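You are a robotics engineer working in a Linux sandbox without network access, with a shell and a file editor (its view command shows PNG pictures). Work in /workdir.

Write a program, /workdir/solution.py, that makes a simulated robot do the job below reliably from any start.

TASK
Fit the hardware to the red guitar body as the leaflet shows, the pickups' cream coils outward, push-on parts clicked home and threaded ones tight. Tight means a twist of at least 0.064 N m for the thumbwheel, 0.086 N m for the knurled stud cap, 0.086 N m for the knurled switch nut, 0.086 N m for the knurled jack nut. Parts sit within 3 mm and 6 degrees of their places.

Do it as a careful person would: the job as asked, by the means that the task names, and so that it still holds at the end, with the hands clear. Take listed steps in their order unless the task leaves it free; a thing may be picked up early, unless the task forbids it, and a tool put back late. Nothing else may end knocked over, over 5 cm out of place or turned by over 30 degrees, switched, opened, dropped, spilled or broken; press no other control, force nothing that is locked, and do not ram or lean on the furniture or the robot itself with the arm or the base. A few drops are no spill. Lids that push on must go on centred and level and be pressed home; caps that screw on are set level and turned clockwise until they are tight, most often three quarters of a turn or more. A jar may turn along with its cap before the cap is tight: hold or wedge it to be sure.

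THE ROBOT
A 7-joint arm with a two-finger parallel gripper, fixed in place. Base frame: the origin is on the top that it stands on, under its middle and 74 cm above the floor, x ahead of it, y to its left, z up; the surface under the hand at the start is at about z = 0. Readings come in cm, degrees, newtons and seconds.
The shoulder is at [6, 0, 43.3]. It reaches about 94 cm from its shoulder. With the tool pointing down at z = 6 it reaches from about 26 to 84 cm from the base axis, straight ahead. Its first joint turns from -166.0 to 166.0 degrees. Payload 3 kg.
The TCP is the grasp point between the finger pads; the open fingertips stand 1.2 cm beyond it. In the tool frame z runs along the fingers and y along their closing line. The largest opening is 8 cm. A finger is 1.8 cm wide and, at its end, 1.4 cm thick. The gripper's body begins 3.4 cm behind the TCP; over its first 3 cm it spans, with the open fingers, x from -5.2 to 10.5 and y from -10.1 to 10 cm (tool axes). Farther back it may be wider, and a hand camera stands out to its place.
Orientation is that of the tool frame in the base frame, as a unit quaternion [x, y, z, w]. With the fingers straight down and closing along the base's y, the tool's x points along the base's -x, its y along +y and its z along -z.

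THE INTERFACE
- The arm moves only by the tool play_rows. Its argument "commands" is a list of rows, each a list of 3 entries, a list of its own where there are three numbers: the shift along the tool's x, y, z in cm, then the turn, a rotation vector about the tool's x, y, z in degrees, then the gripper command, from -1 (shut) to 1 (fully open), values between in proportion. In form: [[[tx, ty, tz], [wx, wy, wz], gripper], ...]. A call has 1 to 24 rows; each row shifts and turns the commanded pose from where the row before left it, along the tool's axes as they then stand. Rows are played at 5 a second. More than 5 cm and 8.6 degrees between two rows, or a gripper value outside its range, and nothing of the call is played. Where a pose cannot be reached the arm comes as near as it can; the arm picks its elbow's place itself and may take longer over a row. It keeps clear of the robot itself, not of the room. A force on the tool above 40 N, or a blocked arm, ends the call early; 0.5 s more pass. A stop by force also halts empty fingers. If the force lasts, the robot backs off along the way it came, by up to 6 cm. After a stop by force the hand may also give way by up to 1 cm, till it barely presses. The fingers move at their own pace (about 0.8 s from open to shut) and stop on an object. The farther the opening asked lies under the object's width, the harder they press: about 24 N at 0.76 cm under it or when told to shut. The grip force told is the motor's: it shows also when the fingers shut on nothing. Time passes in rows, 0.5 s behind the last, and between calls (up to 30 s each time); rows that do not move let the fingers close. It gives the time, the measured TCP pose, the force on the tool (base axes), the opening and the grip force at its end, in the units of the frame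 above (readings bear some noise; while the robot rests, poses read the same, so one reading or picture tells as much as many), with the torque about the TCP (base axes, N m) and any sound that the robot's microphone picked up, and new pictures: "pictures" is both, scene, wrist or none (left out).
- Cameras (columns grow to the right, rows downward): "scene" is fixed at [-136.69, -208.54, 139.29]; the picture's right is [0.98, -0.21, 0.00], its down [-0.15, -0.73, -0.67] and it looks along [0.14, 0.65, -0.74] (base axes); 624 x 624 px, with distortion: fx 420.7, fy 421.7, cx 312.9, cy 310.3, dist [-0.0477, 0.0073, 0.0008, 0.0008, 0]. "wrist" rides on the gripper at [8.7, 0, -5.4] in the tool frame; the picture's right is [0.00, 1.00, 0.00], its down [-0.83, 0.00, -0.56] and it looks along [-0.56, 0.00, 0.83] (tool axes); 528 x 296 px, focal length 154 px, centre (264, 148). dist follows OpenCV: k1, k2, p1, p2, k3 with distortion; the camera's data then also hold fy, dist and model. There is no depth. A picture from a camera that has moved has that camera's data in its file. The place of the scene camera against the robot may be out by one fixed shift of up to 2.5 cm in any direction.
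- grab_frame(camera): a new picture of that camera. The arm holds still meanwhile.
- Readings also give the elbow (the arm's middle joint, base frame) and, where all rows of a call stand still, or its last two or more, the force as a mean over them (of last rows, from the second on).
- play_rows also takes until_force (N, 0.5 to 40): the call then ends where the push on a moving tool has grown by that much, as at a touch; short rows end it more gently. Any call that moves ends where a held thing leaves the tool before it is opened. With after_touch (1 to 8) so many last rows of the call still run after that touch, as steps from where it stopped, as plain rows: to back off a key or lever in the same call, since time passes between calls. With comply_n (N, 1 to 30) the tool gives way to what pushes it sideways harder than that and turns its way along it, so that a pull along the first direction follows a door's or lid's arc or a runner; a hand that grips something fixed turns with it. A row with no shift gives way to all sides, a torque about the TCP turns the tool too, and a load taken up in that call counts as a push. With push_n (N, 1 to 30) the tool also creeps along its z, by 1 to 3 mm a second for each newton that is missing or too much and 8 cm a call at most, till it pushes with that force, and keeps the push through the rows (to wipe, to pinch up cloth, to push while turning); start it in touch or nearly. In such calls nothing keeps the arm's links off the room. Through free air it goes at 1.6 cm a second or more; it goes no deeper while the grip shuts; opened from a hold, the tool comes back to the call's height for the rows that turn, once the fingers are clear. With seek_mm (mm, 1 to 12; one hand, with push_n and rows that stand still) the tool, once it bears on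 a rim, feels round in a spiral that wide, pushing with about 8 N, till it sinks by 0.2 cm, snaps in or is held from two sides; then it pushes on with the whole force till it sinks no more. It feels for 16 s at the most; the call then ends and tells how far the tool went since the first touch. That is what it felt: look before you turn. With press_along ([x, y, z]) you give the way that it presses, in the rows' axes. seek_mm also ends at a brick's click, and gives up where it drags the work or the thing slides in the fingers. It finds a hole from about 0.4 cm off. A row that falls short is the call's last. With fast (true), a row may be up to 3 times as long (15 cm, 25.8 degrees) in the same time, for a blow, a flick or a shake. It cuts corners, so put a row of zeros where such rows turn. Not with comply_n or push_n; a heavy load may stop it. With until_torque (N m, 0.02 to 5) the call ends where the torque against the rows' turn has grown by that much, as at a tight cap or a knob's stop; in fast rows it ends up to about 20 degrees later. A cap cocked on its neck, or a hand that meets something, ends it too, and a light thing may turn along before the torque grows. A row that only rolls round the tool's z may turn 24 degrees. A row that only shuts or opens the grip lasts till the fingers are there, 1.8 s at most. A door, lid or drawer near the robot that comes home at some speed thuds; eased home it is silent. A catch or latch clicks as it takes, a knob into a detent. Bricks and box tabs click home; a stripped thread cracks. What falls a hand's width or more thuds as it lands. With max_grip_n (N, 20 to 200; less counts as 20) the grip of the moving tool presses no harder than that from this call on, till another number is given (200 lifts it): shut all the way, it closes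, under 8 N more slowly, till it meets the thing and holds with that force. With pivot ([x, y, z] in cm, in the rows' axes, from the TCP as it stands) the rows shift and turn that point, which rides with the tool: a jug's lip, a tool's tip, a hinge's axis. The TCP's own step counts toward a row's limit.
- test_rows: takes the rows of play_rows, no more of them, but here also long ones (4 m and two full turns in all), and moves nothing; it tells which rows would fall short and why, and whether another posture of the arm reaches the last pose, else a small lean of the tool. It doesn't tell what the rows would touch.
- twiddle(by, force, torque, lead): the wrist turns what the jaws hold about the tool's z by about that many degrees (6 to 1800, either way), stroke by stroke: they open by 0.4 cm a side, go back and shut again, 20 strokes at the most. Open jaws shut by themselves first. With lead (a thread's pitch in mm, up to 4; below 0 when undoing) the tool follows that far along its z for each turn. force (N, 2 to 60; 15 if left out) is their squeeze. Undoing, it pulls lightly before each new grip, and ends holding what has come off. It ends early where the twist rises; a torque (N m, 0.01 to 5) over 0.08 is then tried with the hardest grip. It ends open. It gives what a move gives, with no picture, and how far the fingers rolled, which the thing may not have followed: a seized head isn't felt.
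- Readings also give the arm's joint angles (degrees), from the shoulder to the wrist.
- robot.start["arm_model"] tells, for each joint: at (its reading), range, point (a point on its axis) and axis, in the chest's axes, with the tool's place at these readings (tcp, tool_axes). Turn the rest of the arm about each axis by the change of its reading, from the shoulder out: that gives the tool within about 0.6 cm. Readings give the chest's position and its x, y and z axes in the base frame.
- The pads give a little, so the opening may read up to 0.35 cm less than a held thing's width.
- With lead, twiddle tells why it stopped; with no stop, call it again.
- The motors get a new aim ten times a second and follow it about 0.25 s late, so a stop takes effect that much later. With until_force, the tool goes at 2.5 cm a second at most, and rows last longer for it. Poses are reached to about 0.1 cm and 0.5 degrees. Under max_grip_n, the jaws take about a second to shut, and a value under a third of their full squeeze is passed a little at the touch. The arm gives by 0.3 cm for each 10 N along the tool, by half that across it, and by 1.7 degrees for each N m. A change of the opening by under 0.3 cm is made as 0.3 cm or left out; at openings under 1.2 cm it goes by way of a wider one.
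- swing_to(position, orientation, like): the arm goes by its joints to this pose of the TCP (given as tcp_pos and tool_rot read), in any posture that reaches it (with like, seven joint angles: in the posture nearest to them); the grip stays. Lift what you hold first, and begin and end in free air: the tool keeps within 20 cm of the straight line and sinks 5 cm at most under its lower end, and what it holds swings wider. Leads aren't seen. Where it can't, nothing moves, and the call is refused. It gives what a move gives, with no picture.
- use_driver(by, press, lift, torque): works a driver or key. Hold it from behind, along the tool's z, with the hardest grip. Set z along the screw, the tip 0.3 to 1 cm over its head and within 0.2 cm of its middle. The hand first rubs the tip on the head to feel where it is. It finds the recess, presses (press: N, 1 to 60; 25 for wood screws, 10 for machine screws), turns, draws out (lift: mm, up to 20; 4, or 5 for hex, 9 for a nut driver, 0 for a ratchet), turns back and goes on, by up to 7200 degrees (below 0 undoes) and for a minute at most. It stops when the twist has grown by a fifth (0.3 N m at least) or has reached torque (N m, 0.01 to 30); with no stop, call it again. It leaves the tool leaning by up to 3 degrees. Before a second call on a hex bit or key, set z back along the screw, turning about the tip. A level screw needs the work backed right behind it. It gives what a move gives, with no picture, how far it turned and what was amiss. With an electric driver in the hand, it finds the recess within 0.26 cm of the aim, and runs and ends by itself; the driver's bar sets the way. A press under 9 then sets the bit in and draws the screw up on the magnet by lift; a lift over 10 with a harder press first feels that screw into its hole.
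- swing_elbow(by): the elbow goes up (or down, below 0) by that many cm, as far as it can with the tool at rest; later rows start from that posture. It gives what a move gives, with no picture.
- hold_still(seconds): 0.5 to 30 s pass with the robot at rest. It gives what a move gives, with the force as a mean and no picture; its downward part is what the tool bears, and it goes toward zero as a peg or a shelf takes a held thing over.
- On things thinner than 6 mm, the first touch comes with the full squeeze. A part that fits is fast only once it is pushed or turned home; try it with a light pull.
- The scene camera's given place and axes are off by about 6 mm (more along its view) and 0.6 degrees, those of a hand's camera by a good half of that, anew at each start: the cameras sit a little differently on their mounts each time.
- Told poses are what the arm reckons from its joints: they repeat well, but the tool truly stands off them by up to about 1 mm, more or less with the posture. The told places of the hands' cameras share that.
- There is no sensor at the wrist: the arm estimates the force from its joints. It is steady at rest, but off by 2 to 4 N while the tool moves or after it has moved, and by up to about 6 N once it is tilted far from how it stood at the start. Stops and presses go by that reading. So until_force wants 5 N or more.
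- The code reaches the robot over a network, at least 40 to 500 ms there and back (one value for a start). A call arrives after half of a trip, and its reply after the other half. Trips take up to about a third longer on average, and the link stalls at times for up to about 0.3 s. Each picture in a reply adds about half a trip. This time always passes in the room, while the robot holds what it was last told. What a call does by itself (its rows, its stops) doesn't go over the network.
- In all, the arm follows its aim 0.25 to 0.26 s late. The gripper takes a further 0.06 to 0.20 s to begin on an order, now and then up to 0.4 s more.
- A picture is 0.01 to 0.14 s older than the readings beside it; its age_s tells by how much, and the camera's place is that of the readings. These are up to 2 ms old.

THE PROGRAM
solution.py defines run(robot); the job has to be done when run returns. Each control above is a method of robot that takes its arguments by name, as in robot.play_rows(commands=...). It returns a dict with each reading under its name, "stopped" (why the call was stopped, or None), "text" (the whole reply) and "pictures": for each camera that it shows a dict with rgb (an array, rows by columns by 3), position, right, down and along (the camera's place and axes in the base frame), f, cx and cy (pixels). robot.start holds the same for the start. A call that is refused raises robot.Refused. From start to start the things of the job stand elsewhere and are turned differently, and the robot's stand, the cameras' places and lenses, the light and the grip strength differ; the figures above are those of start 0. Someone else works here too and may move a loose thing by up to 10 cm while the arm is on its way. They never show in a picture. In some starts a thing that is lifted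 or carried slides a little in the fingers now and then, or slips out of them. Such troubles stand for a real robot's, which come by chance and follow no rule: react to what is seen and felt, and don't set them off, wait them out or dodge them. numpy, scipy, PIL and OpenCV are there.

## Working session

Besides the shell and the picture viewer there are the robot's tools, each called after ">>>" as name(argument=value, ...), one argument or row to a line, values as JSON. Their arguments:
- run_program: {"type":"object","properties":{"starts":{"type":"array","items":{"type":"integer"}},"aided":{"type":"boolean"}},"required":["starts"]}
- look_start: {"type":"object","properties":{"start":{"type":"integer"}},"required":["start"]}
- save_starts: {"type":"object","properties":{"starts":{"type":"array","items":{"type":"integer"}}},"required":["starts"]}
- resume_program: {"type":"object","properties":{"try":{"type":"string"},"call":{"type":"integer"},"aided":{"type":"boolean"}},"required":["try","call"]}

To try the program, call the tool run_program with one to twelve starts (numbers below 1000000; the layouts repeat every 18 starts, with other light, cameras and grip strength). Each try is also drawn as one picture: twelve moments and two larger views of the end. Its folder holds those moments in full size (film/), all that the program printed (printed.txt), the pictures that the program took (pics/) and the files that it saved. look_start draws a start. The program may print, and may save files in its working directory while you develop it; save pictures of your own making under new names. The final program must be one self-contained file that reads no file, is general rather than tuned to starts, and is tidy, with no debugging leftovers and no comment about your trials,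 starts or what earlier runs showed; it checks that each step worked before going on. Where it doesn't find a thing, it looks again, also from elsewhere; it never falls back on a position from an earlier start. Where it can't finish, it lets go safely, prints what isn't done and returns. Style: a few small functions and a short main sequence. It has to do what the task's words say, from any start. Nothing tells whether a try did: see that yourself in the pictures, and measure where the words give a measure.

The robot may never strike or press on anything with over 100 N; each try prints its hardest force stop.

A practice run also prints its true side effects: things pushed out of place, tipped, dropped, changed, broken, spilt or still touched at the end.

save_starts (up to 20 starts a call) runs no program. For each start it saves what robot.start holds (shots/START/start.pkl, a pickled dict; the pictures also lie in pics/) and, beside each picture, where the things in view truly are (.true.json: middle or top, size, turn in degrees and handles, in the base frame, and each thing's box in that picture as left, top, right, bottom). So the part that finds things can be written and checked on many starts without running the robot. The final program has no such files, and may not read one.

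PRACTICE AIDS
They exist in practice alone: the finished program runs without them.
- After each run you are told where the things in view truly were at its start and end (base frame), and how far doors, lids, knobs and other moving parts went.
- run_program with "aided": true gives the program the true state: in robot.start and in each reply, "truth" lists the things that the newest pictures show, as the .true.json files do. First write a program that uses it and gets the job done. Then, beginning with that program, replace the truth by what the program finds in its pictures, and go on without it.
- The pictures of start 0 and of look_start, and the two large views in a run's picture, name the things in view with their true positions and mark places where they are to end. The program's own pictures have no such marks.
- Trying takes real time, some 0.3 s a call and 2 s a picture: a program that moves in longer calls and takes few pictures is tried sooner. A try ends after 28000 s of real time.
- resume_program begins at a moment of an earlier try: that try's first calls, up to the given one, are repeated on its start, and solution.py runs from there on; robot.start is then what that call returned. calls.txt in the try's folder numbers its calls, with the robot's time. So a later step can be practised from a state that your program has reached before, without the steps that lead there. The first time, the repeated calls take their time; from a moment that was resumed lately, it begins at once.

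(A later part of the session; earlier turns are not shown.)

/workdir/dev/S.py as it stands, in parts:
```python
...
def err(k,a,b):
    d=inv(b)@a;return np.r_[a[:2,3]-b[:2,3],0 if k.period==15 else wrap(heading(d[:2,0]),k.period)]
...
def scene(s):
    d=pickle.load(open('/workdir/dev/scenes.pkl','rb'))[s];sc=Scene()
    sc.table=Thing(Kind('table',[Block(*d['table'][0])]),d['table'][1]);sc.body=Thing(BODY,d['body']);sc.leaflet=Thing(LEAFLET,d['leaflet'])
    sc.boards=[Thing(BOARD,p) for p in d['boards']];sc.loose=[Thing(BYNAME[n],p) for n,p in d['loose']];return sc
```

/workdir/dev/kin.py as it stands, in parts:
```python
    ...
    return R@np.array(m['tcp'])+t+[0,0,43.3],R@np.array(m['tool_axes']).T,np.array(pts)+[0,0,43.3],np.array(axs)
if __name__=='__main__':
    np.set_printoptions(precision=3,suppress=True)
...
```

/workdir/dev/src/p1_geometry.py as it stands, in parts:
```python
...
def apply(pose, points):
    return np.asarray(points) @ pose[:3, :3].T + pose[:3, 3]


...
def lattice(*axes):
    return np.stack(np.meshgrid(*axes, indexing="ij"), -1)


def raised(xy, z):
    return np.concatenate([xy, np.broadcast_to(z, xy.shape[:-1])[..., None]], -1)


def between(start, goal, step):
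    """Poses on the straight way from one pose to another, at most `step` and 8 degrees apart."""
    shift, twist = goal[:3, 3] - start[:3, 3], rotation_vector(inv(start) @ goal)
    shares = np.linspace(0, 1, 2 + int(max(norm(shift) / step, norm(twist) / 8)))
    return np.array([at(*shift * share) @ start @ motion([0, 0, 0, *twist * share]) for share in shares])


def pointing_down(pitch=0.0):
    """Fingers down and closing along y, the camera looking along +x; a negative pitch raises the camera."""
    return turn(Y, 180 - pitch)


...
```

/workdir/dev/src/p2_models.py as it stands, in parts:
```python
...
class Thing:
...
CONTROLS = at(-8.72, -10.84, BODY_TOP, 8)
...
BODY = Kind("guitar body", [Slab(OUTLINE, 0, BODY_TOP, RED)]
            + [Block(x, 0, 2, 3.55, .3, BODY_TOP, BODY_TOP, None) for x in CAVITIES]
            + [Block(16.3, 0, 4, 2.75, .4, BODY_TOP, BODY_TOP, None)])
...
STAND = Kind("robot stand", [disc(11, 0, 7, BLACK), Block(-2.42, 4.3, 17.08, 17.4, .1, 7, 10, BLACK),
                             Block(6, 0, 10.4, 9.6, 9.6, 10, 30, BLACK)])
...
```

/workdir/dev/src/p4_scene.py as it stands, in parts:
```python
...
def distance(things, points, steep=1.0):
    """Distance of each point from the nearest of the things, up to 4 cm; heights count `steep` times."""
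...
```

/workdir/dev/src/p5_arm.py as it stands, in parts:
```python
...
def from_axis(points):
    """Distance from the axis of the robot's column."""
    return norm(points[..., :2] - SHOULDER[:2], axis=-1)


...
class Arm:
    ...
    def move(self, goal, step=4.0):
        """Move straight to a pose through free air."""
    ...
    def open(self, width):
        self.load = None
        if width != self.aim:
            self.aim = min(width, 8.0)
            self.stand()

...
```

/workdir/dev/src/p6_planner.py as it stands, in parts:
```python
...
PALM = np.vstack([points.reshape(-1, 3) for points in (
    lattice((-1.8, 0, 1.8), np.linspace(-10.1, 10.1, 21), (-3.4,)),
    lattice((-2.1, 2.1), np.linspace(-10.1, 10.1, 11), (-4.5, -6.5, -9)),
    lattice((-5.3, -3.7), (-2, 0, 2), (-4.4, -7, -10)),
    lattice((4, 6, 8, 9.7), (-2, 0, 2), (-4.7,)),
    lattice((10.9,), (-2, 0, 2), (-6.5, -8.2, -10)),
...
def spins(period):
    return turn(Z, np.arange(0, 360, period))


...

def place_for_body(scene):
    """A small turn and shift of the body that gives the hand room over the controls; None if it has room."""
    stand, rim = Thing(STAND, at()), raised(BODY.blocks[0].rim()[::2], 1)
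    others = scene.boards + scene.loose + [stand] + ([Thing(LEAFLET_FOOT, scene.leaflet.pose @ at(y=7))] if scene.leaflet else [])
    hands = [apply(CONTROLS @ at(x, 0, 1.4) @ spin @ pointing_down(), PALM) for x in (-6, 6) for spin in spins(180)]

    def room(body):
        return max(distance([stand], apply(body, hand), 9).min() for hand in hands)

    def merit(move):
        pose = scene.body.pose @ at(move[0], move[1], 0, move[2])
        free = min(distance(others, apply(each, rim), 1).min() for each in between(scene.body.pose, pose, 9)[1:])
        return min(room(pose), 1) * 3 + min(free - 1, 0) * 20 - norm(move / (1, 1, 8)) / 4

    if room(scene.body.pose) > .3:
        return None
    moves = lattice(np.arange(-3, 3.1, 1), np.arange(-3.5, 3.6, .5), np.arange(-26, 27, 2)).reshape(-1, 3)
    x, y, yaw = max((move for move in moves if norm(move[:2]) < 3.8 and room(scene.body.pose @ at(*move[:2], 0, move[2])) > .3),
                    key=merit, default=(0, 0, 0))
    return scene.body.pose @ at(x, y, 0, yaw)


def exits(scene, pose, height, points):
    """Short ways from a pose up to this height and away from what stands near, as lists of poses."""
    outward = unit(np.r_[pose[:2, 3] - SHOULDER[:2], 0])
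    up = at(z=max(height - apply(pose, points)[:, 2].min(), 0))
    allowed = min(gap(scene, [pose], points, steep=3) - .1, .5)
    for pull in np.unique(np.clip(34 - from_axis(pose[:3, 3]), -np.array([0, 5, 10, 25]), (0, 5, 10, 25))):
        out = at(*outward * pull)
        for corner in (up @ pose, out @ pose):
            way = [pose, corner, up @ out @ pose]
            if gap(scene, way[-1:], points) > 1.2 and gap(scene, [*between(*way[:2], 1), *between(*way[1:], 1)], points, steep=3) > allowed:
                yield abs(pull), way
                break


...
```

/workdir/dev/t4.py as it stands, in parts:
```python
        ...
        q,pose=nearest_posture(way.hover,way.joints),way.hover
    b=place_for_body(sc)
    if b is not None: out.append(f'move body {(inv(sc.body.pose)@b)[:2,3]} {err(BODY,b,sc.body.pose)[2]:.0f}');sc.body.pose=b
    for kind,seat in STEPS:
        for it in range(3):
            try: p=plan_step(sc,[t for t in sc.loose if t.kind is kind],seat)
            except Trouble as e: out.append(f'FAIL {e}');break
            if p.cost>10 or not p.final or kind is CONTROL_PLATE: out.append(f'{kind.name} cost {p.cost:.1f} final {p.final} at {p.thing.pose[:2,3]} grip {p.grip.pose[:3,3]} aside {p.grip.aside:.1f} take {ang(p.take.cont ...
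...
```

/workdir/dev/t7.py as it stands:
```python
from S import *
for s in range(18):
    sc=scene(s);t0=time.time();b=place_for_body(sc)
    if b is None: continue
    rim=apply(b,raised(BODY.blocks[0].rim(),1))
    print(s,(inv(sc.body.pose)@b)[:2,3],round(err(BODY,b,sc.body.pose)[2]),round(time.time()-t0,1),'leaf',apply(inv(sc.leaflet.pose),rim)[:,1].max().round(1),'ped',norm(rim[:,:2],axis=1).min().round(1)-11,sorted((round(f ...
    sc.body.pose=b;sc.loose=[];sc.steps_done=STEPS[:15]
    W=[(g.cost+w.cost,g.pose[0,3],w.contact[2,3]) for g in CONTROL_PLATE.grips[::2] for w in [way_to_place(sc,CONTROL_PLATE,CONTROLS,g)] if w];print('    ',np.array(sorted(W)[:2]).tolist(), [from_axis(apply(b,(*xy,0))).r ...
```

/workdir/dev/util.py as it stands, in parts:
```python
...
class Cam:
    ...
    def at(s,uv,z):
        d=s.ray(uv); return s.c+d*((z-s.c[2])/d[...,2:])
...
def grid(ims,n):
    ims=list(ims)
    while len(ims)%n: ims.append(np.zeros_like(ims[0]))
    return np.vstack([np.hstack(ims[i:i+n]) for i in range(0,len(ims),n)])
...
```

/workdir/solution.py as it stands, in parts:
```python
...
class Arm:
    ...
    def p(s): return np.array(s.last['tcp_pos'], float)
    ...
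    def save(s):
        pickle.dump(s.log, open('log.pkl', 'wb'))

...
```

View /workdir/start0/pics/000_scene.png

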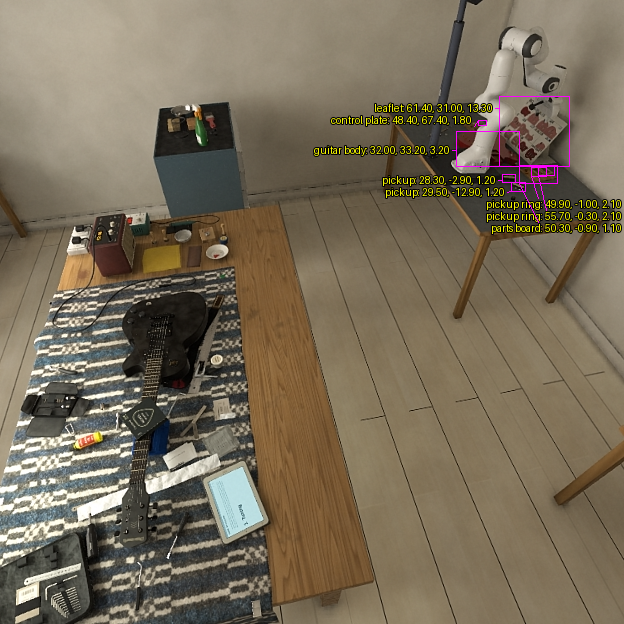

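```bash
cd /workdir/dev; cat > map.py <<'EOF'
from S import *
def draw(sc,extra=()):
    im=np.full((400,300,3),255,'u1')
    def P(p): p=np.asarray(p); return np.int32(np.c_[(p[:,0]+45)*2,(100-p[:,1])*2]*16)
    def poly(t,c):
        for b in t.kind.solids[:2]: cv2.polylines(im,[P(apply(t.pose,raised(b.rim(),0)))],True,c,1,cv2.LINE_AA,4)
    poly(sc.table,(150,150,150));poly(Thing(STAND,at()),(0,0,0));poly(sc.body,(255,0,0));poly(Thing(LEAFLET_FOOT,sc.leaflet.pose@at(y=7)),(0,160,0))
    for b in sc.boards: poly(b,(200,150,0))
    for t in sc.loose: poly(t,(0,0,255))
    for r in (33,55,75): cv2.circle(im,(102,200),r*2,(220,220,220))
    return im
if __name__=='__main__':
    ims=[]
    for s in range(18):
        im=draw(scene(s));cv2.putText(im,str(s),(5,20),0,.7,(0,0,0),2);ims.append(im)
    save('a',grid(ims,6))
EOF
python map.py; cat ../runs/006_start0/solution.py | tail -40; head -30 ../runs/006_start0/calls.txt
```

```text
        for i in range(n):
            Ri = R0 @ Rot.from_rotvec(w * i / n).as_matrix()
            rows.append([(Ri.T @ (p - p0) / n).tolist(), np.degrees(w / n).tolist(), s.g])
        for i in range(0, n, 24):
            s.play(rows[i:i + 24], **kw)
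            if s.last['stopped']: print('stopped', s.last['stopped']); break
        return s.last
    def swing(s, p, R, near=0.02):
        qs = postures(p, R)
        if not qs: print('no posture', p); return False
        q = min(qs, key=lambda q: cost(q) + near * np.abs(q - s.q).sum())
        t0 = s.last['clock']
        try:
            s.last = s.r.swing_to(position=list(map(float, p)), orientation=Rot.from_matrix(R).as_quat().tolist(), like=q.tolist())
        except s.r.Refused as e:
            print('refused', np.array(p), q, e); return False
        print('swing', np.array(p), q, '->', s.q, s.p, round(s.last['clock'] - t0, 1), s.last['stopped'])
        return True
    def shot(s, tag=''):
        r = s.r.grab_frame(camera='wrist')
        pic = r['pictures']['wrist']
        s.log.append(dict(pic=pic, tag=tag, tcp=s.p, R=s.R, q=s.q, truth=r.get('truth'), width=s.last['width']))
        return pic
    def save(s):
        pickle.dump(s.log, open('log.pkl', 'wb'))

def run(robot):
    a = Arm(robot)
    def campose(az, r, z, pitch):
        R = down(az, pitch)
        return SHOULDER * [1, 1, 0] + rz(az) @ [r, 0, z] - R @ CAM, R
    a.log.append(dict(pic=robot.start['pictures']['wrist'], tag='start', tcp=a.p, R=a.R, q=a.q, truth=robot.start.get('truth')))
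    az0 = np.degrees(np.arctan2(a.p[1], a.p[0] - 6))
    for az in (az0, az0/2-40, -80):
        a.swing(*campose(az, 32, 32, -25), near=0)
    for az in (-120, -80, -40, 0, 40, 80, 120):
        a.swing(*campose(az, 32, 32, -25), near=0); a.shot('ring1')
    for az in (80, 50, 15, -15, -50, -80):
        a.swing(*campose(az, 45, 38, -12), near=0); a.shot('ring2')
    a.save()
1 1.2 s swing_to
2 3.4 s swing_to
3 5.5 s swing_to
4 7.5 s swing_to
5 7.6 s grab_frame
6 9.8 s swing_to
7 9.8 s grab_frame
8 12.0 s swing_to
9 12.1 s grab_frame
10 14.0 s swing_to
11 14.1 s grab_frame
12 16.2 s swing_to
13 16.3 s grab_frame
14 18.4 s swing_to
15 18.5 s grab_frame
16 18.8 s grab_frame
17 20.3 s swing_to
18 20.4 s grab_frame
19 22.2 s swing_to
20 22.3 s grab_frame
21 24.2 s swing_to
22 24.3 s grab_frame
23 25.9 s swing_to
24 26.0 s grab_frame
25 27.9 s swing_to
26 27.9 s grab_frame
27 29.7 s swing_to
28 29.8 s grab_frame
```

View /workdir/pics/a.png

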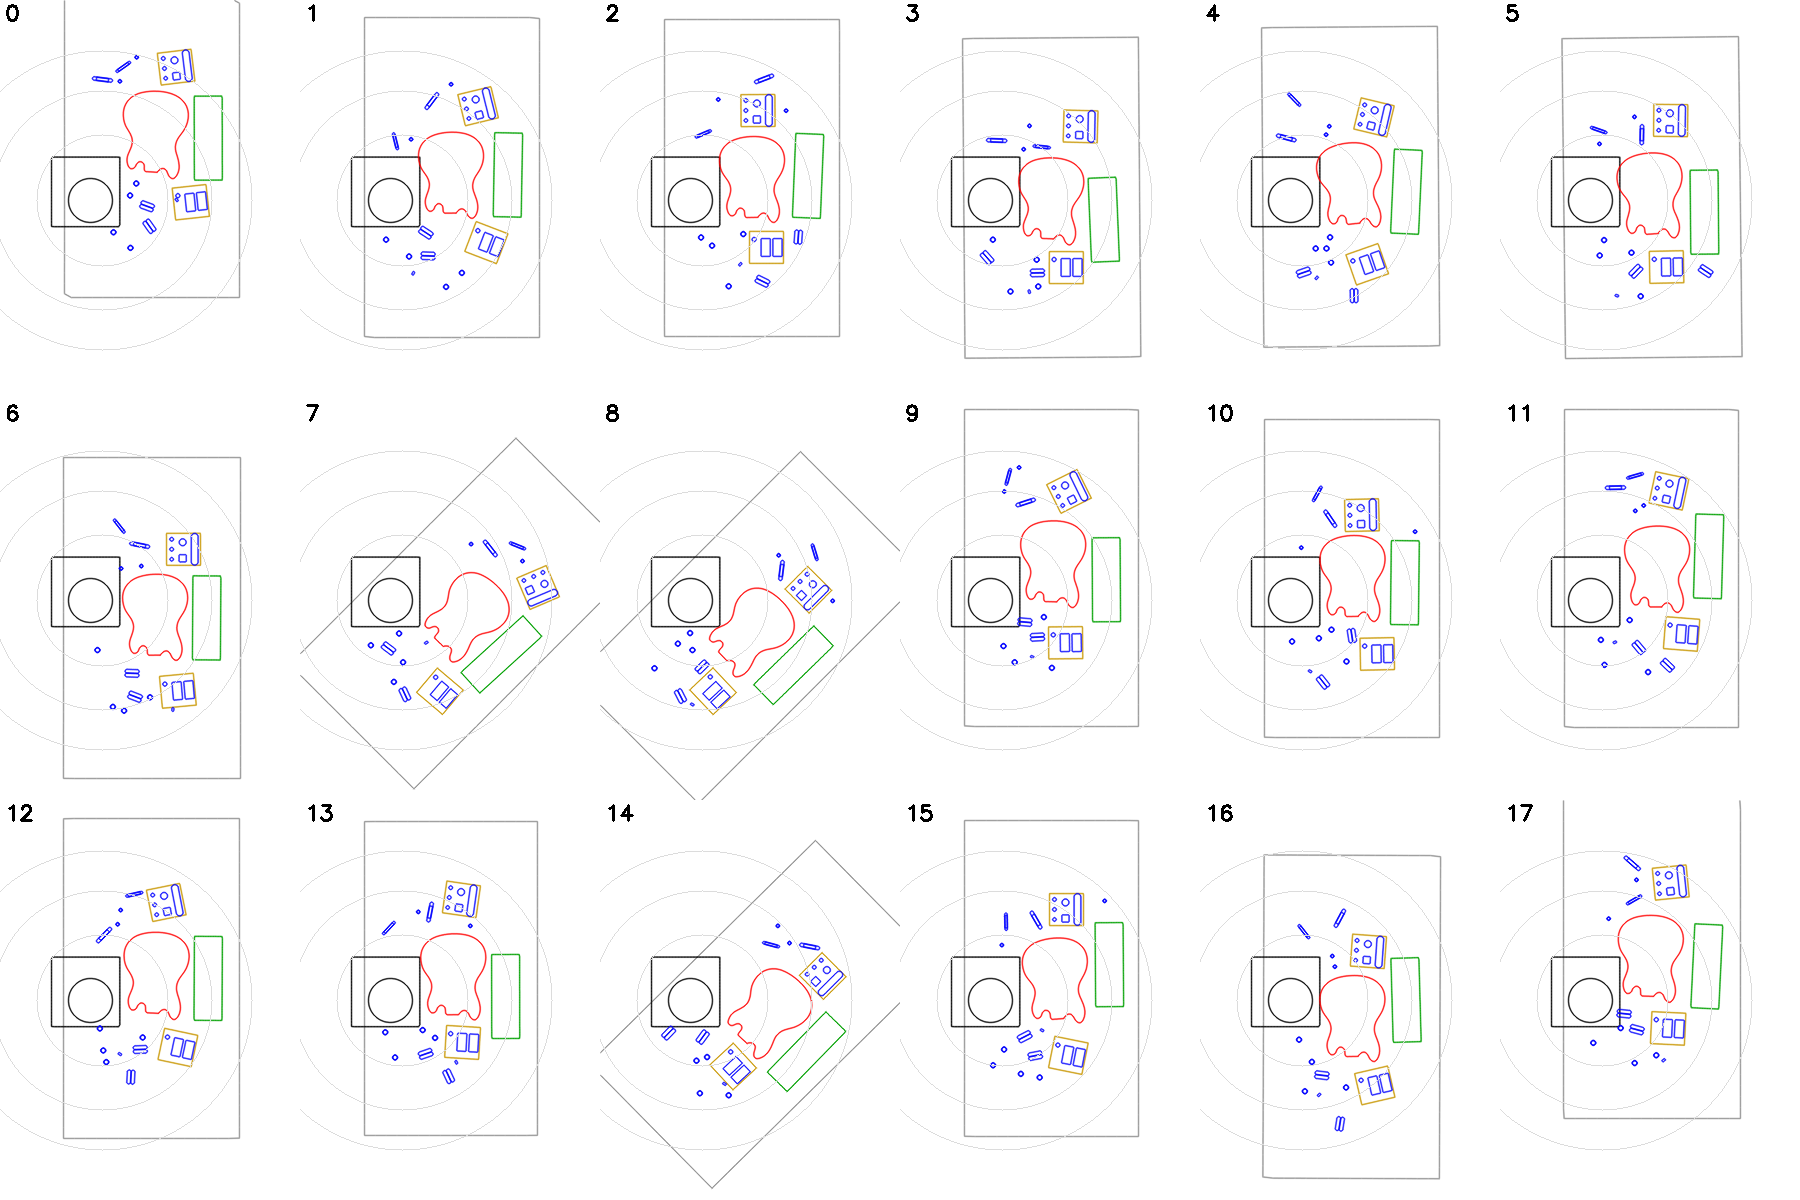

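```bash
cd /workdir/dev; python - <<'EOF'
import re
s=open('src/p6_planner.py').read()
a=s.index('def place_for_body'); b=s.index('def exits')
s=s[:a]+'''def place_for_body(scene):
    """A small turn and shift of the body that gives the hand room over the controls; None if it has room."""
    stand, rim = Thing(STAND, at()), raised(BODY.blocks[0].rim()[::2], 1)
    others = scene.boards + scene.loose + [stand] + ([scene.leaflet] if scene.leaflet else [])
    hands = [apply(CONTROLS @ at(x, 0, 1.55) @ spin @ pointing_down(), PALM) for x in (-6, 6) for spin in spins(180)]

    def room(body):
        return max(distance([stand], apply(body, hand), 9).min() for hand in hands)

    def merit(move):
        pose = scene.body.pose @ at(move[0], move[1], 0, move[2])
        free = min(distance(others, apply(each, rim), 9).min() for each in between(scene.body.pose, pose, 9)[1:])
        return min(room(pose), 1) * 3 + min(free - .5, 0) * 20 - norm(move / (1, 1, 8)) / 4

    if room(scene.body.pose) > .3:
        return None
    moves = lattice(np.arange(-3, 3.1, 1), np.arange(-3.5, 3.6, .5), np.arange(-26, 27, 2)).reshape(-1, 3)
    x, y, yaw = max((move for move in moves if norm(move[:2]) < 3.8 and room(scene.body.pose @ at(*move[:2], 0, move[2])) > .3),
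                    key=merit, default=(0, 0, 0))
    return scene.body.pose @ at(x, y, 0, yaw)


'''+s[b:]
open('src/p6_planner.py','w').write(s)
EOF
grep -n "LEAFLET =" -A2 src/p2_models.py; timeout 500 python t7.py
```

```text
141:LEAFLET = Kind("leaflet", [Block(0, 8.8 + z * .29, 22.5, 11.2 - z * .29, .1, z - 2, z, LIGHT) for z in range(2, 30, 2)],
142-               hull=np.array([(x, z * .577, z) for x in (-21, 21) for z in (0, 26.4)]))
143-STAND = Kind("robot stand", [disc(11, 0, 7, BLACK), Block(-2.42, 4.3, 17.08, 17.4, .1, 7, 10, BLACK),
2 [0. 0.] -2 3.3 leaf -4.8 ped 6.899999999999999 [(4.2, 'parts board'), (5.0, 'parts board')]
     [[6.336293674184421, -6.0, 5.5], [6.436386028008647, 6.0, 5.5]] [np.float64(29.0), np.float64(25.8), np.float64(22.8), np.float64(20.2)]
3 [-3. -2.] -22 1.8 leaf -0.9 ped 0.40000000000000036 [(1.2, 'bridge'), (4.1, 'stud cap')]
     [[6.650405774423512, -6.0, 5.5], [6.75282739604447, 6.0, 5.5]] [np.float64(27.7), np.float64(24.1), np.float64(20.5), np.float64(17.2)]
4 [-1. -0.] -14 2.3 leaf -3.8 ped 4.699999999999999 [(5.0, 'stud cap'), (5.5, 'parts board')]
     [[6.115560362325719, -6.0, 5.5], [6.220051190123861, 6.0, 5.5]] [np.float64(28.7), np.float64(25.4), np.float64(22.2), np.float64(19.3)]
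5 [-3. -1.] -22 1.4 leaf -1.8 ped 1.9000000000000004 [(1.2, 'tailpiece'), (5.5, 'parts board')]
     [[6.388829167880897, -6.0, 5.5], [6.489527423237048, 6.0, 5.5]] [np.float64(28.3), np.float64(24.7), np.float64(21.3), np.float64(18.1)]
6 [ 0. -3.] -26 2.2 leaf -1.8 ped 6.5 [(3.3, 'stud cap'), (5.6, 'pickup')]
     [[7.437406114625442, -6.0, 5.5], [7.558352794954519, 6.0, 5.5]] [np.float64(21.8), np.float64(19.1), np.float64(17.0), np.float64(15.6)]
15 [-0.  0.] -8 2.6 leaf -2.7 ped 8.100000000000001 [(5.5, 'tailpiece'), (5.9, 'switch tip')]
     [[6.005714460173594, -6.0, 5.5], [6.07993249814494, 6.0, 5.5]] [np.float64(30.2), np.float64(27.0), np.float64(24.1), np.float64(21.6)]
16 [ 3.  -0.5] 22 1.7 leaf -1.8 ped 0.5999999999999996 [(4.8, 'parts board'), (7.0, 'parts board')]
     [[6.8488869954244604, -6.0, 5.5]] [np.float64(8.6), np.float64(11.9), np.float64(15.5), np.float64(19.3)]
```

```bash
cd /workdir/dev; python - <<'EOF'
import re
s=open('src/p6_planner.py').read()
a=s.index('def place_for_body'); b=s.index('def exits')
s=s[:a]+'''def place_for_body(scene):
    """A small turn and shift of the body that gives the hand room over the controls; None if it has room."""
    stand, rim = Thing(STAND, at()), raised(BODY.blocks[0].rim()[::2], 0)
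    others = scene.boards + scene.loose + [stand] + ([Thing(LEAFLET_FOOT, scene.leaflet.pose @ at(y=7))] if scene.leaflet else [])
    hands = [apply(CONTROLS @ at(x, 0, 1.7) @ spin @ pointing_down(), PALM) for x in (-6, 6) for spin in spins(180)]

    def room(body):
        return max(distance([stand], apply(body, hand), 9).min() for hand in hands)

    def merit(move):
        pose = scene.body.pose @ at(move[0], move[1], 0, move[2])
        free = min(distance(others, apply(each, rim), 9).min() for each in between(scene.body.pose, pose, 9)[1:])
        reach = from_axis(apply(pose, raised(np.array(SHAFTS), 0))).min()
        return min(room(pose), 1) * 3 + min(free - 1, 0) * 20 + min(reach, 16) - norm(move / (1, 1, 8)) / 4

    if room(scene.body.pose) > .3:
        return None
    moves = lattice(np.arange(-3, 3.1, 1), np.arange(-3.5, 3.6, .5), np.arange(-26, 27, 2)).reshape(-1, 3)
    x, y, yaw = max((move for move in moves if norm(move[:2]) < 3.8 and room(scene.body.pose @ at(*move[:2], 0, move[2])) > .3),
                    key=merit, default=(0, 0, 0))
    return scene.body.pose @ at(x, y, 0, yaw)


'''+s[b:]
open('src/p6_planner.py','w').write(s)
EOF
timeout 500 python t7.py
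```

```text
2 [0. 0.] -2 3.0 leaf -4.8 ped 6.899999999999999 [(4.2, 'parts board'), (5.0, 'parts board')]
     [[6.336293674184421, -6.0, 5.5], [6.436386028008647, 6.0, 5.5]] [np.float64(29.0), np.float64(25.8), np.float64(22.8), np.float64(20.2)]
3 [-3. -2.] -22 1.6 leaf -0.9 ped 0.40000000000000036 [(1.2, 'bridge'), (4.1, 'stud cap')]
     [[6.650405774423512, -6.0, 5.5], [6.75282739604447, 6.0, 5.5]] [np.float64(27.7), np.float64(24.1), np.float64(20.5), np.float64(17.2)]
4 [-1. -0.] -14 1.9 leaf -3.8 ped 4.699999999999999 [(5.0, 'stud cap'), (5.5, 'parts board')]
     [[6.115560362325719, -6.0, 5.5], [6.220051190123861, 6.0, 5.5]] [np.float64(28.7), np.float64(25.4), np.float64(22.2), np.float64(19.3)]
5 [-2. -1.] -26 1.3 leaf -1.2 ped 1.4000000000000004 [(2.2, 'tailpiece'), (5.5, 'parts board')]
     [[5.965976765087861, -6.0, 5.5], [6.058315997495141, 6.0, 5.5]] [np.float64(28.6), np.float64(25.0), np.float64(21.5), np.float64(18.3)]
6 [-0.  -2.5] -26 2.3 leaf -1.3 ped 7.0 [(3.4, 'stud cap'), (5.7, 'parts board')]
     [[6.54722318946963, -6.0, 5.5], [6.661683567285463, 6.0, 5.5]] [np.float64(22.2), np.float64(19.6), np.float64(17.5), np.float64(16.1)]
15 [-0.  0.] -8 2.9 leaf -2.7 ped 8.100000000000001 [(5.5, 'tailpiece'), (5.9, 'switch tip')]
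     [[6.005714460173594, -6.0, 5.5], [6.07993249814494, 6.0, 5.5]] [np.float64(30.2), np.float64(27.0), np.float64(24.1), np.float64(21.6)]
16 [ 1.  -1.5] -26 1.9 leaf -1.4 ped 6.600000000000001 [(2.8, 'parts board'), (5.5, 'parts board')]
     [[7.292781481828054, -6.0, 5.5], [7.391493808643563, 6.0, 5.5]] [np.float64(21.1), np.float64(18.7), np.float64(17.0), np.float64(16.0)]
```

```bash
cd /workdir/dev; (timeout 500 python t4.py 3 5 2 > /tmp/a.txt &  timeout 500 python t4.py 6 16 4 > /tmp/b.txt; wait); cat /tmp/a.txt /tmp/b.txt
```

```text
== 3 28 s
  move body [-3. -2.] -22
     high route [40.    0.   20.34] [39.1 42.3  5.4]
  tailpiece cost 6.1 final False at [ 3.1 30. ] grip [ 0.   -0.    1.34] aside -2.8 take (178, 0) 3.3 play 6.2 place [ 4.   44.    1.34] (-120, 0) 5.0 play 1.1
  FAIL the bridge is out of reach
  control plate cost 8.7 final True at [50.5 37. ] grip [-6.  0.  1.] aside 0.0 take (89, 0) 2.0 play 1.1 place [23.74 21.28  5.5 ] (-107, 0) 5.2 play 1.1
== 5 30 s
  move body [-2. -1.] -26
     high route [40.    0.   20.34] [34.2 45.1  5.4]
  pickup cost 2.9 final False at [ 57.6 -35.3] grip [-0.    0.    1.35] aside 0.0 take (57, 0) 2.9 play 1.1 place [ 55.   -49.     1.35] (30, 0) 4.6 play 1.1
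  control plate cost 8.0 final True at [45.7 40. ] grip [6. 0. 1.] aside 0.0 take (89, 0) 2.0 play 1.1 place [23.91 22.3   5.5 ] (75, 0) 4.6 play 1.1
== 2 29 s
  move body [0. 0.] -2
     high route [49.71  0.   20.34] [27.7 50.   5.4]
  switch tip cost 4.6 final False at [ 24.9 -31.9] grip [-0.    0.    1.29] aside 0.0 take (51, 0) 2.7 play 1.1 place [ 25.   -37.     1.29] (-60, 0) 4.4 play 1.1
  control plate cost 8.4 final True at [39.2 45. ] grip [6. 0. 1.] aside 0.0 take (90, 0) 2.0 play 1.1 place [19.6 25.6  5.5] (96, 0) 4.9 play 1.1
== 6 31 s
  move body [-0.  -2.5] -26
     high route [49.71  0.   20.34] [40.6 30.6  5.4]
  stud cap cost 12.7 final False at [15.3 16. ] grip [-0.54  0.54  1.57] aside -1.4 take (62, 52) 4.1 play 3.9 place [25.74 35.2   1.57] (15, 52) 6.5 play 1.1
  switch tip cost 5.4 final False at [ 41.2 -54.5] grip [0.   0.   1.29] aside 0.0 take (-86, 0) 3.3 play 0.7 place [ 22.   -40.     1.29] (67, 0) 4.6 play 1.1
  control plate cost 8.7 final True at [52.1 25.6] grip [6. 0. 1.] aside 0.0 take (90, 0) 2.0 play 1.1 place [25.84 10.05  5.5 ] (72, 0) 5.2 play 1.1
== 16 27 s
  move body [ 1.  -1.5] -26
     high route [49.71  0.   20.34] [33.3 30.   5.4]
  control plate cost 9.5 final True at [44.5 24.2] grip [6. 0. 1.] aside 0.0 take (86, 0) 2.1 play 1.1 place [25.42  8.35  5.5 ] (72, 0) 5.9 play 1.1
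== 4 33 s
  move body [-1. -0.] -14
     high route [40.    0.   20.34] [37.1 47.8  5.4]
  tailpiece cost 12.8 final True at [-2.1 31.3] grip [0.14 0.   1.63] aside 0.0 take (165, 45) 6.1 play 1.1 place [31.82 18.7   6.23] (-9, 45) 2.2 play 1.1
  control plate cost 8.2 final True at [47.2 40.3] grip [-6.  0.  1.] aside 0.0 take (77, 0) 2.1 play 1.1 place [20.79 24.64  5.5 ] (-91, 0) 4.6 play 1.1
```

```bash
cd /workdir/dev; python - <<'EOF'
s=open('t4.py').read()
s=s.replace("""    b=place_for_body(sc)
    if b is not None: out.append(f'move body {(inv(sc.body.pose)@b)[:2,3]} {err(BODY,b,sc.body.pose)[2]:.0f}');sc.body.pose=b
    for kind,seat in STEPS:
""","""    for kind,seat in STEPS:
        b=place_for_body(sc) if len(sc.steps_done)==6 else None
        if b is not None: out.append(f'move body {(inv(sc.body.pose)@b)[:2,3]} {err(BODY,b,sc.body.pose)[2]:.0f}');sc.body.pose=b
""")
open('t4.py','w').write(s)
s=open('src/p6_planner.py').read()
s=s.replace("    if room(scene.body.pose) > .3:\n","    if room(scene.body.pose) > .15:\n")
open('src/p6_planner.py','w').write(s)
EOF
(timeout 500 python t4.py 3 5 2 15 > /tmp/a.txt &  timeout 500 python t4.py 6 16 4 1 > /tmp/b.txt; wait); cat /tmp/a.txt /tmp/b.txt
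```

```text
== 3 29 s
     high route [40.    0.   20.34] [39.1 42.3  5.4]
  tailpiece cost 6.1 final False at [ 3.1 30. ] grip [ 0.   -0.    1.34] aside -2.8 take (178, 0) 3.3 play 6.2 place [ 4.   44.    1.34] (-120, 0) 5.0 play 1.1
  move body [-3. -2.] -22
  control plate cost 8.7 final True at [50.5 37. ] grip [-6.  0.  1.] aside 0.0 take (89, 0) 2.0 play 1.1 place [23.74 21.28  5.5 ] (-107, 0) 5.2 play 1.1
== 5 30 s
     high route [40.    0.   20.34] [34.2 45.1  5.4]
  move body [-2. -1.] -26
  pickup cost 2.9 final False at [ 57.6 -35.3] grip [-0.    0.    1.35] aside 0.0 take (57, 0) 2.9 play 1.1 place [ 55.   -49.     1.35] (30, 0) 4.6 play 1.1
  control plate cost 8.0 final True at [45.7 40. ] grip [6. 0. 1.] aside 0.0 take (89, 0) 2.0 play 1.1 place [23.91 22.3   5.5 ] (75, 0) 4.6 play 1.1
== 2 27 s
     high route [49.71  0.   20.34] [27.7 50.   5.4]
  switch tip cost 4.6 final False at [ 24.9 -31.9] grip [-0.    0.    1.29] aside 0.0 take (51, 0) 2.7 play 1.1 place [ 25.   -37.     1.29] (-60, 0) 4.4 play 1.1
  control plate cost 10.4 final True at [39.2 45. ] grip [6. 0. 1.] aside 0.0 take (90, 0) 2.0 play 1.1 place [19.08 25.2   5.6 ] (98, 0) 6.9 play 1.1
== 15 25 s
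     high route [49.71  0.   20.34] [32.  50.5  5.4]
  move body [-0.  0.] -8
  switch tip cost 5.3 final False at [ 25.8 -14.9] grip [ 0.   -0.    1.29] aside 0.0 take (157, 0) 3.4 play 1.1 place [ 22.   -28.     1.29] (120, 0) 5.0 play 1.1
  control plate cost 8.1 final True at [43.5 45.5] grip [6. 0. 1.] aside 0.0 take (90, 0) 2.0 play 1.1 place [22.32 25.37  5.5 ] (93, 0) 4.6 play 1.1
== 6 33 s
     high route [49.71  0.   20.34] [40.6 30.6  5.4]
  stud cap cost 12.7 final False at [15.3 16. ] grip [-0.54  0.54  1.57] aside -1.4 take (62, 52) 4.1 play 3.9 place [25.74 35.2   1.57] (15, 52) 6.5 play 1.1
  move body [-0.  -2.5] -26
  switch tip cost 5.4 final False at [ 41.2 -54.5] grip [0.   0.   1.29] aside 0.0 take (-86, 0) 3.3 play 0.7 place [ 22.   -40.     1.29] (67, 0) 4.6 play 1.1
  control plate cost 8.7 final True at [52.1 25.6] grip [6. 0. 1.] aside 0.0 take (90, 0) 2.0 play 1.1 place [25.84 10.05  5.5 ] (72, 0) 5.2 play 1.1
== 16 27 s
     high route [49.71  0.   20.34] [33.3 30.   5.4]
  move body [ 1.  -1.5] -26
  control plate cost 9.5 final True at [44.5 24.2] grip [6. 0. 1.] aside 0.0 take (86, 0) 2.1 play 1.1 place [25.42  8.35  5.5 ] (72, 0) 5.9 play 1.1
== 4 33 s
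     high route [40.    0.   20.34] [37.1 47.8  5.4]
  tailpiece cost 12.8 final True at [-2.1 31.3] grip [0.14 0.   1.63] aside 0.0 take (165, 45) 6.1 play 1.1 place [29.35 17.82  6.23] (5, 45) 2.2 play 1.1
  move body [-1. -0.] -14
  control plate cost 8.2 final True at [47.2 40.3] grip [-6.  0.  1.] aside 0.0 take (77, 0) 2.1 play 1.1 place [20.79 24.64  5.5 ] (-91, 0) 4.6 play 1.1
== 1 25 s
     high route [40.    0.   20.34] [36.9 50.7  5.4]
  pickup cost 10.2 final True at [ 17.7 -16.1] grip [-0.   -0.01  2.79] aside 0.0 take (147, 15) 3.6 play 1.1 place [30.08  4.04  5.69] (-1, 15) 5.1 play 1.1
  control plate cost 7.9 final True at [49.2 48.5] grip [6. 0. 1.] aside 0.0 take (104, 0) 2.2 play 1.1 place [18.65 27.5   5.5 ] (97, 0) 4.2 play 1.1
```

```bash
cd /workdir; grep -h -i "twiddle" runs/0*/dbg.txt | sed 's/cmd \[[^]]*\]//' | cut -c1-420; grep -h "tw(" runs/0*/solution.py | grep -v "def tw" | sort | uniq | cut -c1-220
```

```text
twiddle t 87.7 p [40.49  1.27  5.98] F [-2.8, -0.2, -1.1] M [0.19, -0.4, 0.01] w 2.82 gf 0.0 q7 55.2 stop None
twiddle t 115.5 p [40.49  1.3   5.93] F [-2.4, -0.1, -2.2] M [0.17, -0.23, -0.09] w 2.81 gf 0.2 q7 54.0 stop None
twiddle t 144.2 p [40.48  1.27  5.85] F [-1.8, 0.4, -0.8] M [-0.07, -0.44, 0.22] w 2.81 gf 0.0 q7 49.3 stop None
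twiddle t 173.0 p [40.46  1.34  5.78] F [-1.7, 0.1, -2.3] M [0.01, -0.45, 0.08] w 2.81 gf 0.0 q7 54.1 stop None
twiddle t 228.5 p [40.44  1.27  5.62] F [-0.5, -0.3, -1.6] M [-0.05, -0.4, 0.09] w 2.82 gf 0.0 q7 -4.0 stop the twist at the wrist rose to the torque asked for
twiddle t 240.1 p [40.42  1.27  5.6 ] F [-0.7, 0.3, -1.8] M [-0.11, -0.31, 0.29] w 2.81 gf 0.1 q7 -1.4 stop the twist at the wrist rose to the torque asked for
twiddle t 252.2 p [40.43  1.28  5.58] F [-0.3, -0.3, -2.1] M [0.0, -0.27, 0.29] w 2.81 gf 0.0 q7 0.9 stop the twist at the wrist rose to the torque asked for
twiddle t 264.8 p [40.46  1.28  5.57] F [-2.7, 0.4, -1.8] M [0.03, -0.71, 0.17] w 2.72 gf 0.0 q7 12.3 stop the twist at the wrist rose to the torque asked for
twiddle  t103.0 [43.33  4.93  7.22]  F [-1.8, -0.2, -1.4] w 2.47 gf 0.1  fingers rolled: 720.0 / strokes: 6
twiddle  t133.4 [43.37  4.9   7.2 ]  F [-1.4, -0.4, -1.6] w 2.47 gf 0.1  fingers rolled: 360.0 / strokes: 4
twiddle  t146.1 [43.37  4.89  7.19]  F [-2.2, -0.2, -2.2] w 2.47 gf 0.1 the twist at the wrist rose to the torque asked for fingers rolled: 2.0 / strokes: 2 / stopped: the twist at the wrist rose to the torque asked for
twiddle  t158.8 [43.37  4.89  7.21]  F [-1.1, 0.8, -1.7] w 2.47 gf 0.0 the twist at the wrist rose to the torque asked for fingers rolled: 1.0 / strokes: 2 / stopped: the twist at the wrist rose to the torque asked for
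twiddle  t171.2 [43.39  4.85  7.21]  F [-0.2, 0.3, -2.8] w 2.47 gf 0.0 the twist at the wrist rose to the torque asked for fingers rolled: 2.0 / strokes: 2 / stopped: the twist at the wrist rose to the torque asked for
twiddle  t186.9 [43.3   4.85  7.23]  F [-0.6, -0.1, -2.4] w 2.47 gf 0.0  fingers rolled: 40.0 / strokes: 2
twiddle  t202.7 [43.28  4.9   7.26]  F [-0.7, -0.5, -0.6] w 2.47 gf 0.0  fingers rolled: 40.0 / strokes: 2
twiddle  t247.8 [55.33  2.18  5.89]  F [-1.4, -1.4, -1.5] w 2.6 gf 0.0  fingers rolled: 360.0 / strokes: 4
twiddle  t277.4 [55.44  2.14  5.83]  F [-1.4, 0.3, -2.2] w 2.6 gf 0.0  fingers rolled: 360.0 / strokes: 4
twiddle  t307.3 [55.37  2.14  5.83]  F [-1.4, 0.1, -2.0] w 2.57 gf 0.0  fingers rolled: 360.0 / strokes: 4
twiddle  t336.6 [55.34  2.15  5.8 ]  F [-1.0, -0.8, -0.4] w 2.57 gf 0.1  fingers rolled: 360.0 / strokes: 4
twiddle  t366.1 [55.49  2.13  5.77]  F [-0.9, 1.1, -1.2] w 2.57 gf 0.1  fingers rolled: 360.0 / strokes: 4
twiddle  t395.9 [55.41  2.1   5.7 ]  F [-0.6, -0.2, -3.1] w 2.57 gf 0.0  fingers rolled: 360.0 / strokes: 4
twiddle  t466.8 [ 36.07 -23.37   5.82]  F [-1.3, -0.5, -2.1] w 2.98 gf 0.0  fingers rolled: 360.0 / strokes: 4
twiddle  t496.3 [ 36.14 -23.41   5.71]  F [-1.1, 0.1, -2.9] w 2.98 gf 0.0  fingers rolled: 360.0 / strokes: 4
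twiddle  t525.9 [ 36.13 -23.4    5.57]  F [-1.3, -1.4, -2.2] w 2.98 gf 0.1  fingers rolled: 360.0 / strokes: 4
twiddle  t557.9 [ 36.09 -23.37   5.58]  F [-1.2, -0.6, -2.8] w 2.98 gf 0.1  fingers rolled: 360.0 / strokes: 4
twiddle  t588.7 [ 36.1  -23.33   5.62]  F [-1.1, 1.3, -1.3] w 3.06 gf 0.0  fingers rolled: 360.0 / strokes: 4
twiddle  t625.8 [ 36.14 -23.42   5.62]  F [-2.3, 0.9, -2.7] w 3.04 gf 0.1 the twist at the wrist rose to the torque asked for fingers rolled: 333.0 / strokes: 5 / stopped: the twist at the wrist rose to the torque asked for
twiddle  t703.1 [55.44  2.1   5.65]  F [-1.0, 0.0, -1.3] w 2.53 gf 0.1 the twist at the wrist rose to the torque asked for fingers rolled: 9.0 / strokes: 2 / stopped: the twist at the wrist rose to the torque asked for
twiddle  t716.1 [55.45  2.1   5.65]  F [-1.3, 0.4, -2.2] w 2.53 gf 0.0 the twist at the wrist rose to the torque asked for fingers rolled: 2.0 / strokes: 2 / stopped: the twist at the wrist rose to the torque asked for
            a.tw(by=360, force=60, torque=.11, lead=.01); a.look('knurled jack nut'); a.look('jack plate')
            a.tw(by=360, force=60, torque=.11, lead=0.01); a.look('knurled stud cap')
            a.tw(by=40, force=60, torque=t, lead=0.01); a.look('knurled stud cap')
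        a.tw(by=360, force=60, torque=.11, lead=lead); a.look(name)
        a.tw(by=720, force=60, torque=.12, lead=1.0); a.look('knurled stud cap')
        for t in (.04, .055, .07, .08, .1): tw(by=-20, force=20, torque=t, lead=-0.7)
        for t in (.1, .115, .13, .16, .2): tw(by=60, force=60, torque=t, lead=0.7)
        for t in (.1, .13, .16, .2, .25, .3, .4, .5): tw(by=200, force=20, torque=t, lead=0.7)
```

```bash
cd /workdir; grep -h -i "push\|seek" runs/0*/dbg.txt | sed 's/cmd \[[^]]*\]//' | cut -c1-380 | tail -40; cat runs/025_start16/dbg.txt | cut -c1-260; tail -25 runs/025_start16/solution.py
```

```text
push t 55.9 p [40.54  1.3   6.06] F [-3.4, -1.4, 5.2] M [0.05, -0.44, 0.18] w 1.7 gf 31.7 q7 -1.0 stop None
push8    t21.9 [46.32  2.04  5.88]  F [-1.1, -0.8, -1.9] w 1.67 gf 31.7 stopped in row 5: it sank and bears again, or is held from two sides;  the tool went since the first touch: [-0.09, -0.08, 0.0]
push15   t30.8 [46.3   2.05  7.18]  F [-6.1, -0.7, 15.2] w 0.0 gf 25.2  
push5    t50.6 [43.29  4.95  7.48]  F [-7.1, -1.7, 5.6] w 1.46 gf 31.9  
push15   t238.1 [43.23 -1.2   6.99]  F [-5.3, -2.0, 14.2] w 0.0 gf 25.1  
push20   t50.6 [ 33.28 -11.91   6.41]  F [-3.0, 1.9, 19.5] w 0.0 gf 25.0  
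push20   t90.3 [ 33.23 -11.89   6.39]  F [-1.5, 2.5, 19.2] w 3.42 gf 0.1  
push10   t131.2 [40.64 13.1   6.3 ]  F [-6.4, -2.2, 9.3] w 2.31 gf 31.8  heard: snap
push20   t140.9 [40.68 13.12  7.22]  F [-8.4, -0.9, 19.8] w 0.0 gf 23.8  
push10   t152.0 [ 33.26 -11.91   6.24]  F [1.0, 0.0, 6.3] w 7.22 gf 0.1  
push30   t154.3 [ 33.28 -11.9    6.1 ]  F [-3.7, -1.6, 29.2] w 7.22 gf 0.1  heard: snap
push30   t161.7 [ 33.27 -11.86   6.39]  F [-5.5, -2.2, 27.9] w 0.0 gf 23.3  
push5    t218.3 [55.38  2.14  5.99]  F [-4.2, -0.5, 2.8] w 1.6 gf 31.5  
push5    t436.9 [ 36.1  -23.38   6.01]  F [-2.2, 1.5, 3.9] w 1.87 gf 32.3  
push10   t669.6 [ 35.49 -24.15   7.64]  F [-1.7, -0.4, 6.6] w 0.85 gf 32.5  
push12   t682.4 [ 36.22 -23.42   8.3 ]  F [-3.1, 2.5, 10.1] w 0.0 gf 22.0  heard: snap
swing [35 -8 14] [ 24.77  12.67 -24.36 165.55  61.07   5.93 -60.  ] -> [ 21.7  12.3 -21.6 165.7  60.3   5.2 -59.5] [35.03 -8.04 14.02] 2.3 None
hop      t3.1 [35.06 -8.02 14.  ] cmd [35. -8. 14.] F [-0.1, 2.2, -0.8] w 8.01 gf 0.1  
    guitar body [31.0, -9.0, 3.2] -90.0 0 [0.0, 6.3] body [ 8.1  -3.63 -1.  ] 43
swing [ 31.   -12.58  14.  ] [ 23.5   12.89 -31.2  166.89  73.06   6.94 -80.  ] -> [ 20.9  12.4 -28.9 167.   73.    6.4 -80.2] [ 30.98 -12.56  14.04] 1.6 None
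hop      t5.7 [ 30.97 -12.58   8.93] cmd [ 31.   -12.58   9.  ] F [-2.8, 0.0, -1.4] w 8.01 gf 0.1  
    guitar body [31.0, -9.0, 3.2] -90.0 0 [0.0, 6.3] body [ 8.1  -3.63 -1.  ] 43
in       t8.6 [ 31.02 -12.57   4.15] cmd [ 31.   -12.58   4.25] F [-0.9, 0.4, -1.3] w 8.01 gf 0.2  
grip0    t10.1 [ 31.01 -12.49   4.17] cmd [ 31.   -12.58   4.25] F [-1.0, 5.0, -1.5] w 6.16 gf 43.3  
rot-3    t10.9 [ 30.89 -12.51   4.12] cmd [ 30.81 -12.58   4.25] F [1.0, 0.3, -0.5] w 6.16 gf 42.9  
[0.32, 0.05, 1.11]
    guitar body [30.9, -9.0, 3.2] -91.0 0 [0.0, 6.3] body [ 8.17 -3.7  -1.  ] 42
rot-6    t12.1 [ 30.79 -12.53   4.13] cmd [ 30.79 -12.53   4.13] F [0.2, 3.2, 0.6] w 6.16 gf 43.2 stopped in row 1: the force on the tool passed its limit at 40 N (the  stops so far: 1, the hardest at 40 N
[-0.2, 0.08, -0.05]
    guitar body [30.8, -9.0, 3.2] -91.0 0 [0.0, 6.3] body [ 8.24 -3.77 -1.  ] 42
rot-9    t13.2 [ 30.46 -12.44   4.16] cmd [ 30.44 -12.54   4.25] F [-1.0, 6.5, -0.1] w 6.19 gf 43.1  stops so far: 1, the hardest at 40 N
[-1.08, 0.36, 1.18]
    guitar body [30.7, -8.9, 3.2] -95.0 0 [0.0, 6.3] body [ 8.23 -3.91 -1.  ] 38
rot-12   t14.2 [ 30.31 -12.46   4.16] cmd [ 30.26 -12.5    4.25] F [-2.3, 1.5, -10.0] w 6.24 gf 43.4  stops so far: 1, the hardest at 40 N
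[-0.76, 0.34, 1.22]
    guitar body [30.7, -9.0, 3.2] -97.0 0 [0.0, 6.3] body [ 8.31 -3.85 -1.  ] 36
rot-15   t15.3 [ 30.09 -12.38   4.18] cmd [ 30.07 -12.46   4.25] F [-3.5, 0.4, -1.5] w 6.27 gf 42.8  stops so far: 1, the hardest at 40 N
[1.01, -0.35, 1.61]
    guitar body [30.6, -8.9, 3.2] -99.0 0 [0.0, 6.3] body [ 8.3  -3.99 -1.  ] 34
pull     t16.4 [ 29.36 -12.38   4.19] cmd [ 29.07 -12.46   4.25] F [0.9, 0.3, -4.3] w 6.24 gf 43.8  stops so far: 1, the hardest at 40 N
[0.59, -0.16, 0.74]
    guitar body [30.0, -8.9, 3.2] -101.0 0 [0.0, 6.3] body [ 8.71 -4.43 -1.  ] 32
grip8    t18.2 [ 29.27 -12.39   4.18] cmd [ 29.07 -12.46   4.25] F [-1.8, 1.5, -1.1] w 8.01 gf 0.0  stops so far: 1, the hardest at 40 N
    guitar body [29.9, -8.9, 3.2] -101.0 0 [0.0, 6.3] body [ 8.78 -4.5  -1.  ] 32
    w = Rot.from_matrix(a.cR.T @ R).as_rotvec()
    rows = [[(a.cR.T @ (np.array(p0) - a.cp)).tolist(), np.degrees(w).tolist(), a.g]] + [[(R.T @ d).tolist(), [0, 0, 0], a.g]] * n
    return a.r.test_rows(commands=rows)
def limit(a, R, p0, d, n=22):
    t = probe(a, R, p0, np.array(d), n)['text']
    m = re.search(r'\(row (\d+): ([^;]*); short by ([\d.]+) cm and ([\d.]+)', t)
    if not m: return None, t[:20]
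    k = int(m[1]); d = np.array(d)
    return np.array(p0) + d * (k - 1) - d / np.linalg.norm(d) * float(m[3]), ('' if 'body' in m[2] and k > 1 and float(m[4]) < .3 else f'!{k} {m[2][:25]} {m[4]}')
def run(robot):
    a = Arm2(robot)
    try:
        a.hop([35, -8, 14], down(0)); t = a.look('guitar body')
        c, Y = np.array([*t['centre'][:2], 0]), t['yaw']
        web = rz(Y) @ [3.58, 0, 0]
        a.g = 1; a.hop(c + web + [0, 0, 9], down(Y + 90)); a.look('guitar body')
        a.move(c + web + [0, 0, 4.25], step=.5, until_force=8); a.say('in')
        a.grip(0)
        for k in range(1, 6):
            d = -3 * k
            a.move(c + rz(d) @ web + [0, 0, 4.25], down(Y + 90 + d)); a.say(f'rot{d}'); dbg(a.last['moment']); a.look('guitar body')
        a.move(a.cp + [-1, 0, 0]); a.say('pull'); dbg(a.last['moment']); a.look('guitar body')
        a.grip(8); a.by(6); a.look('guitar body')
    finally:
        a.save()
```

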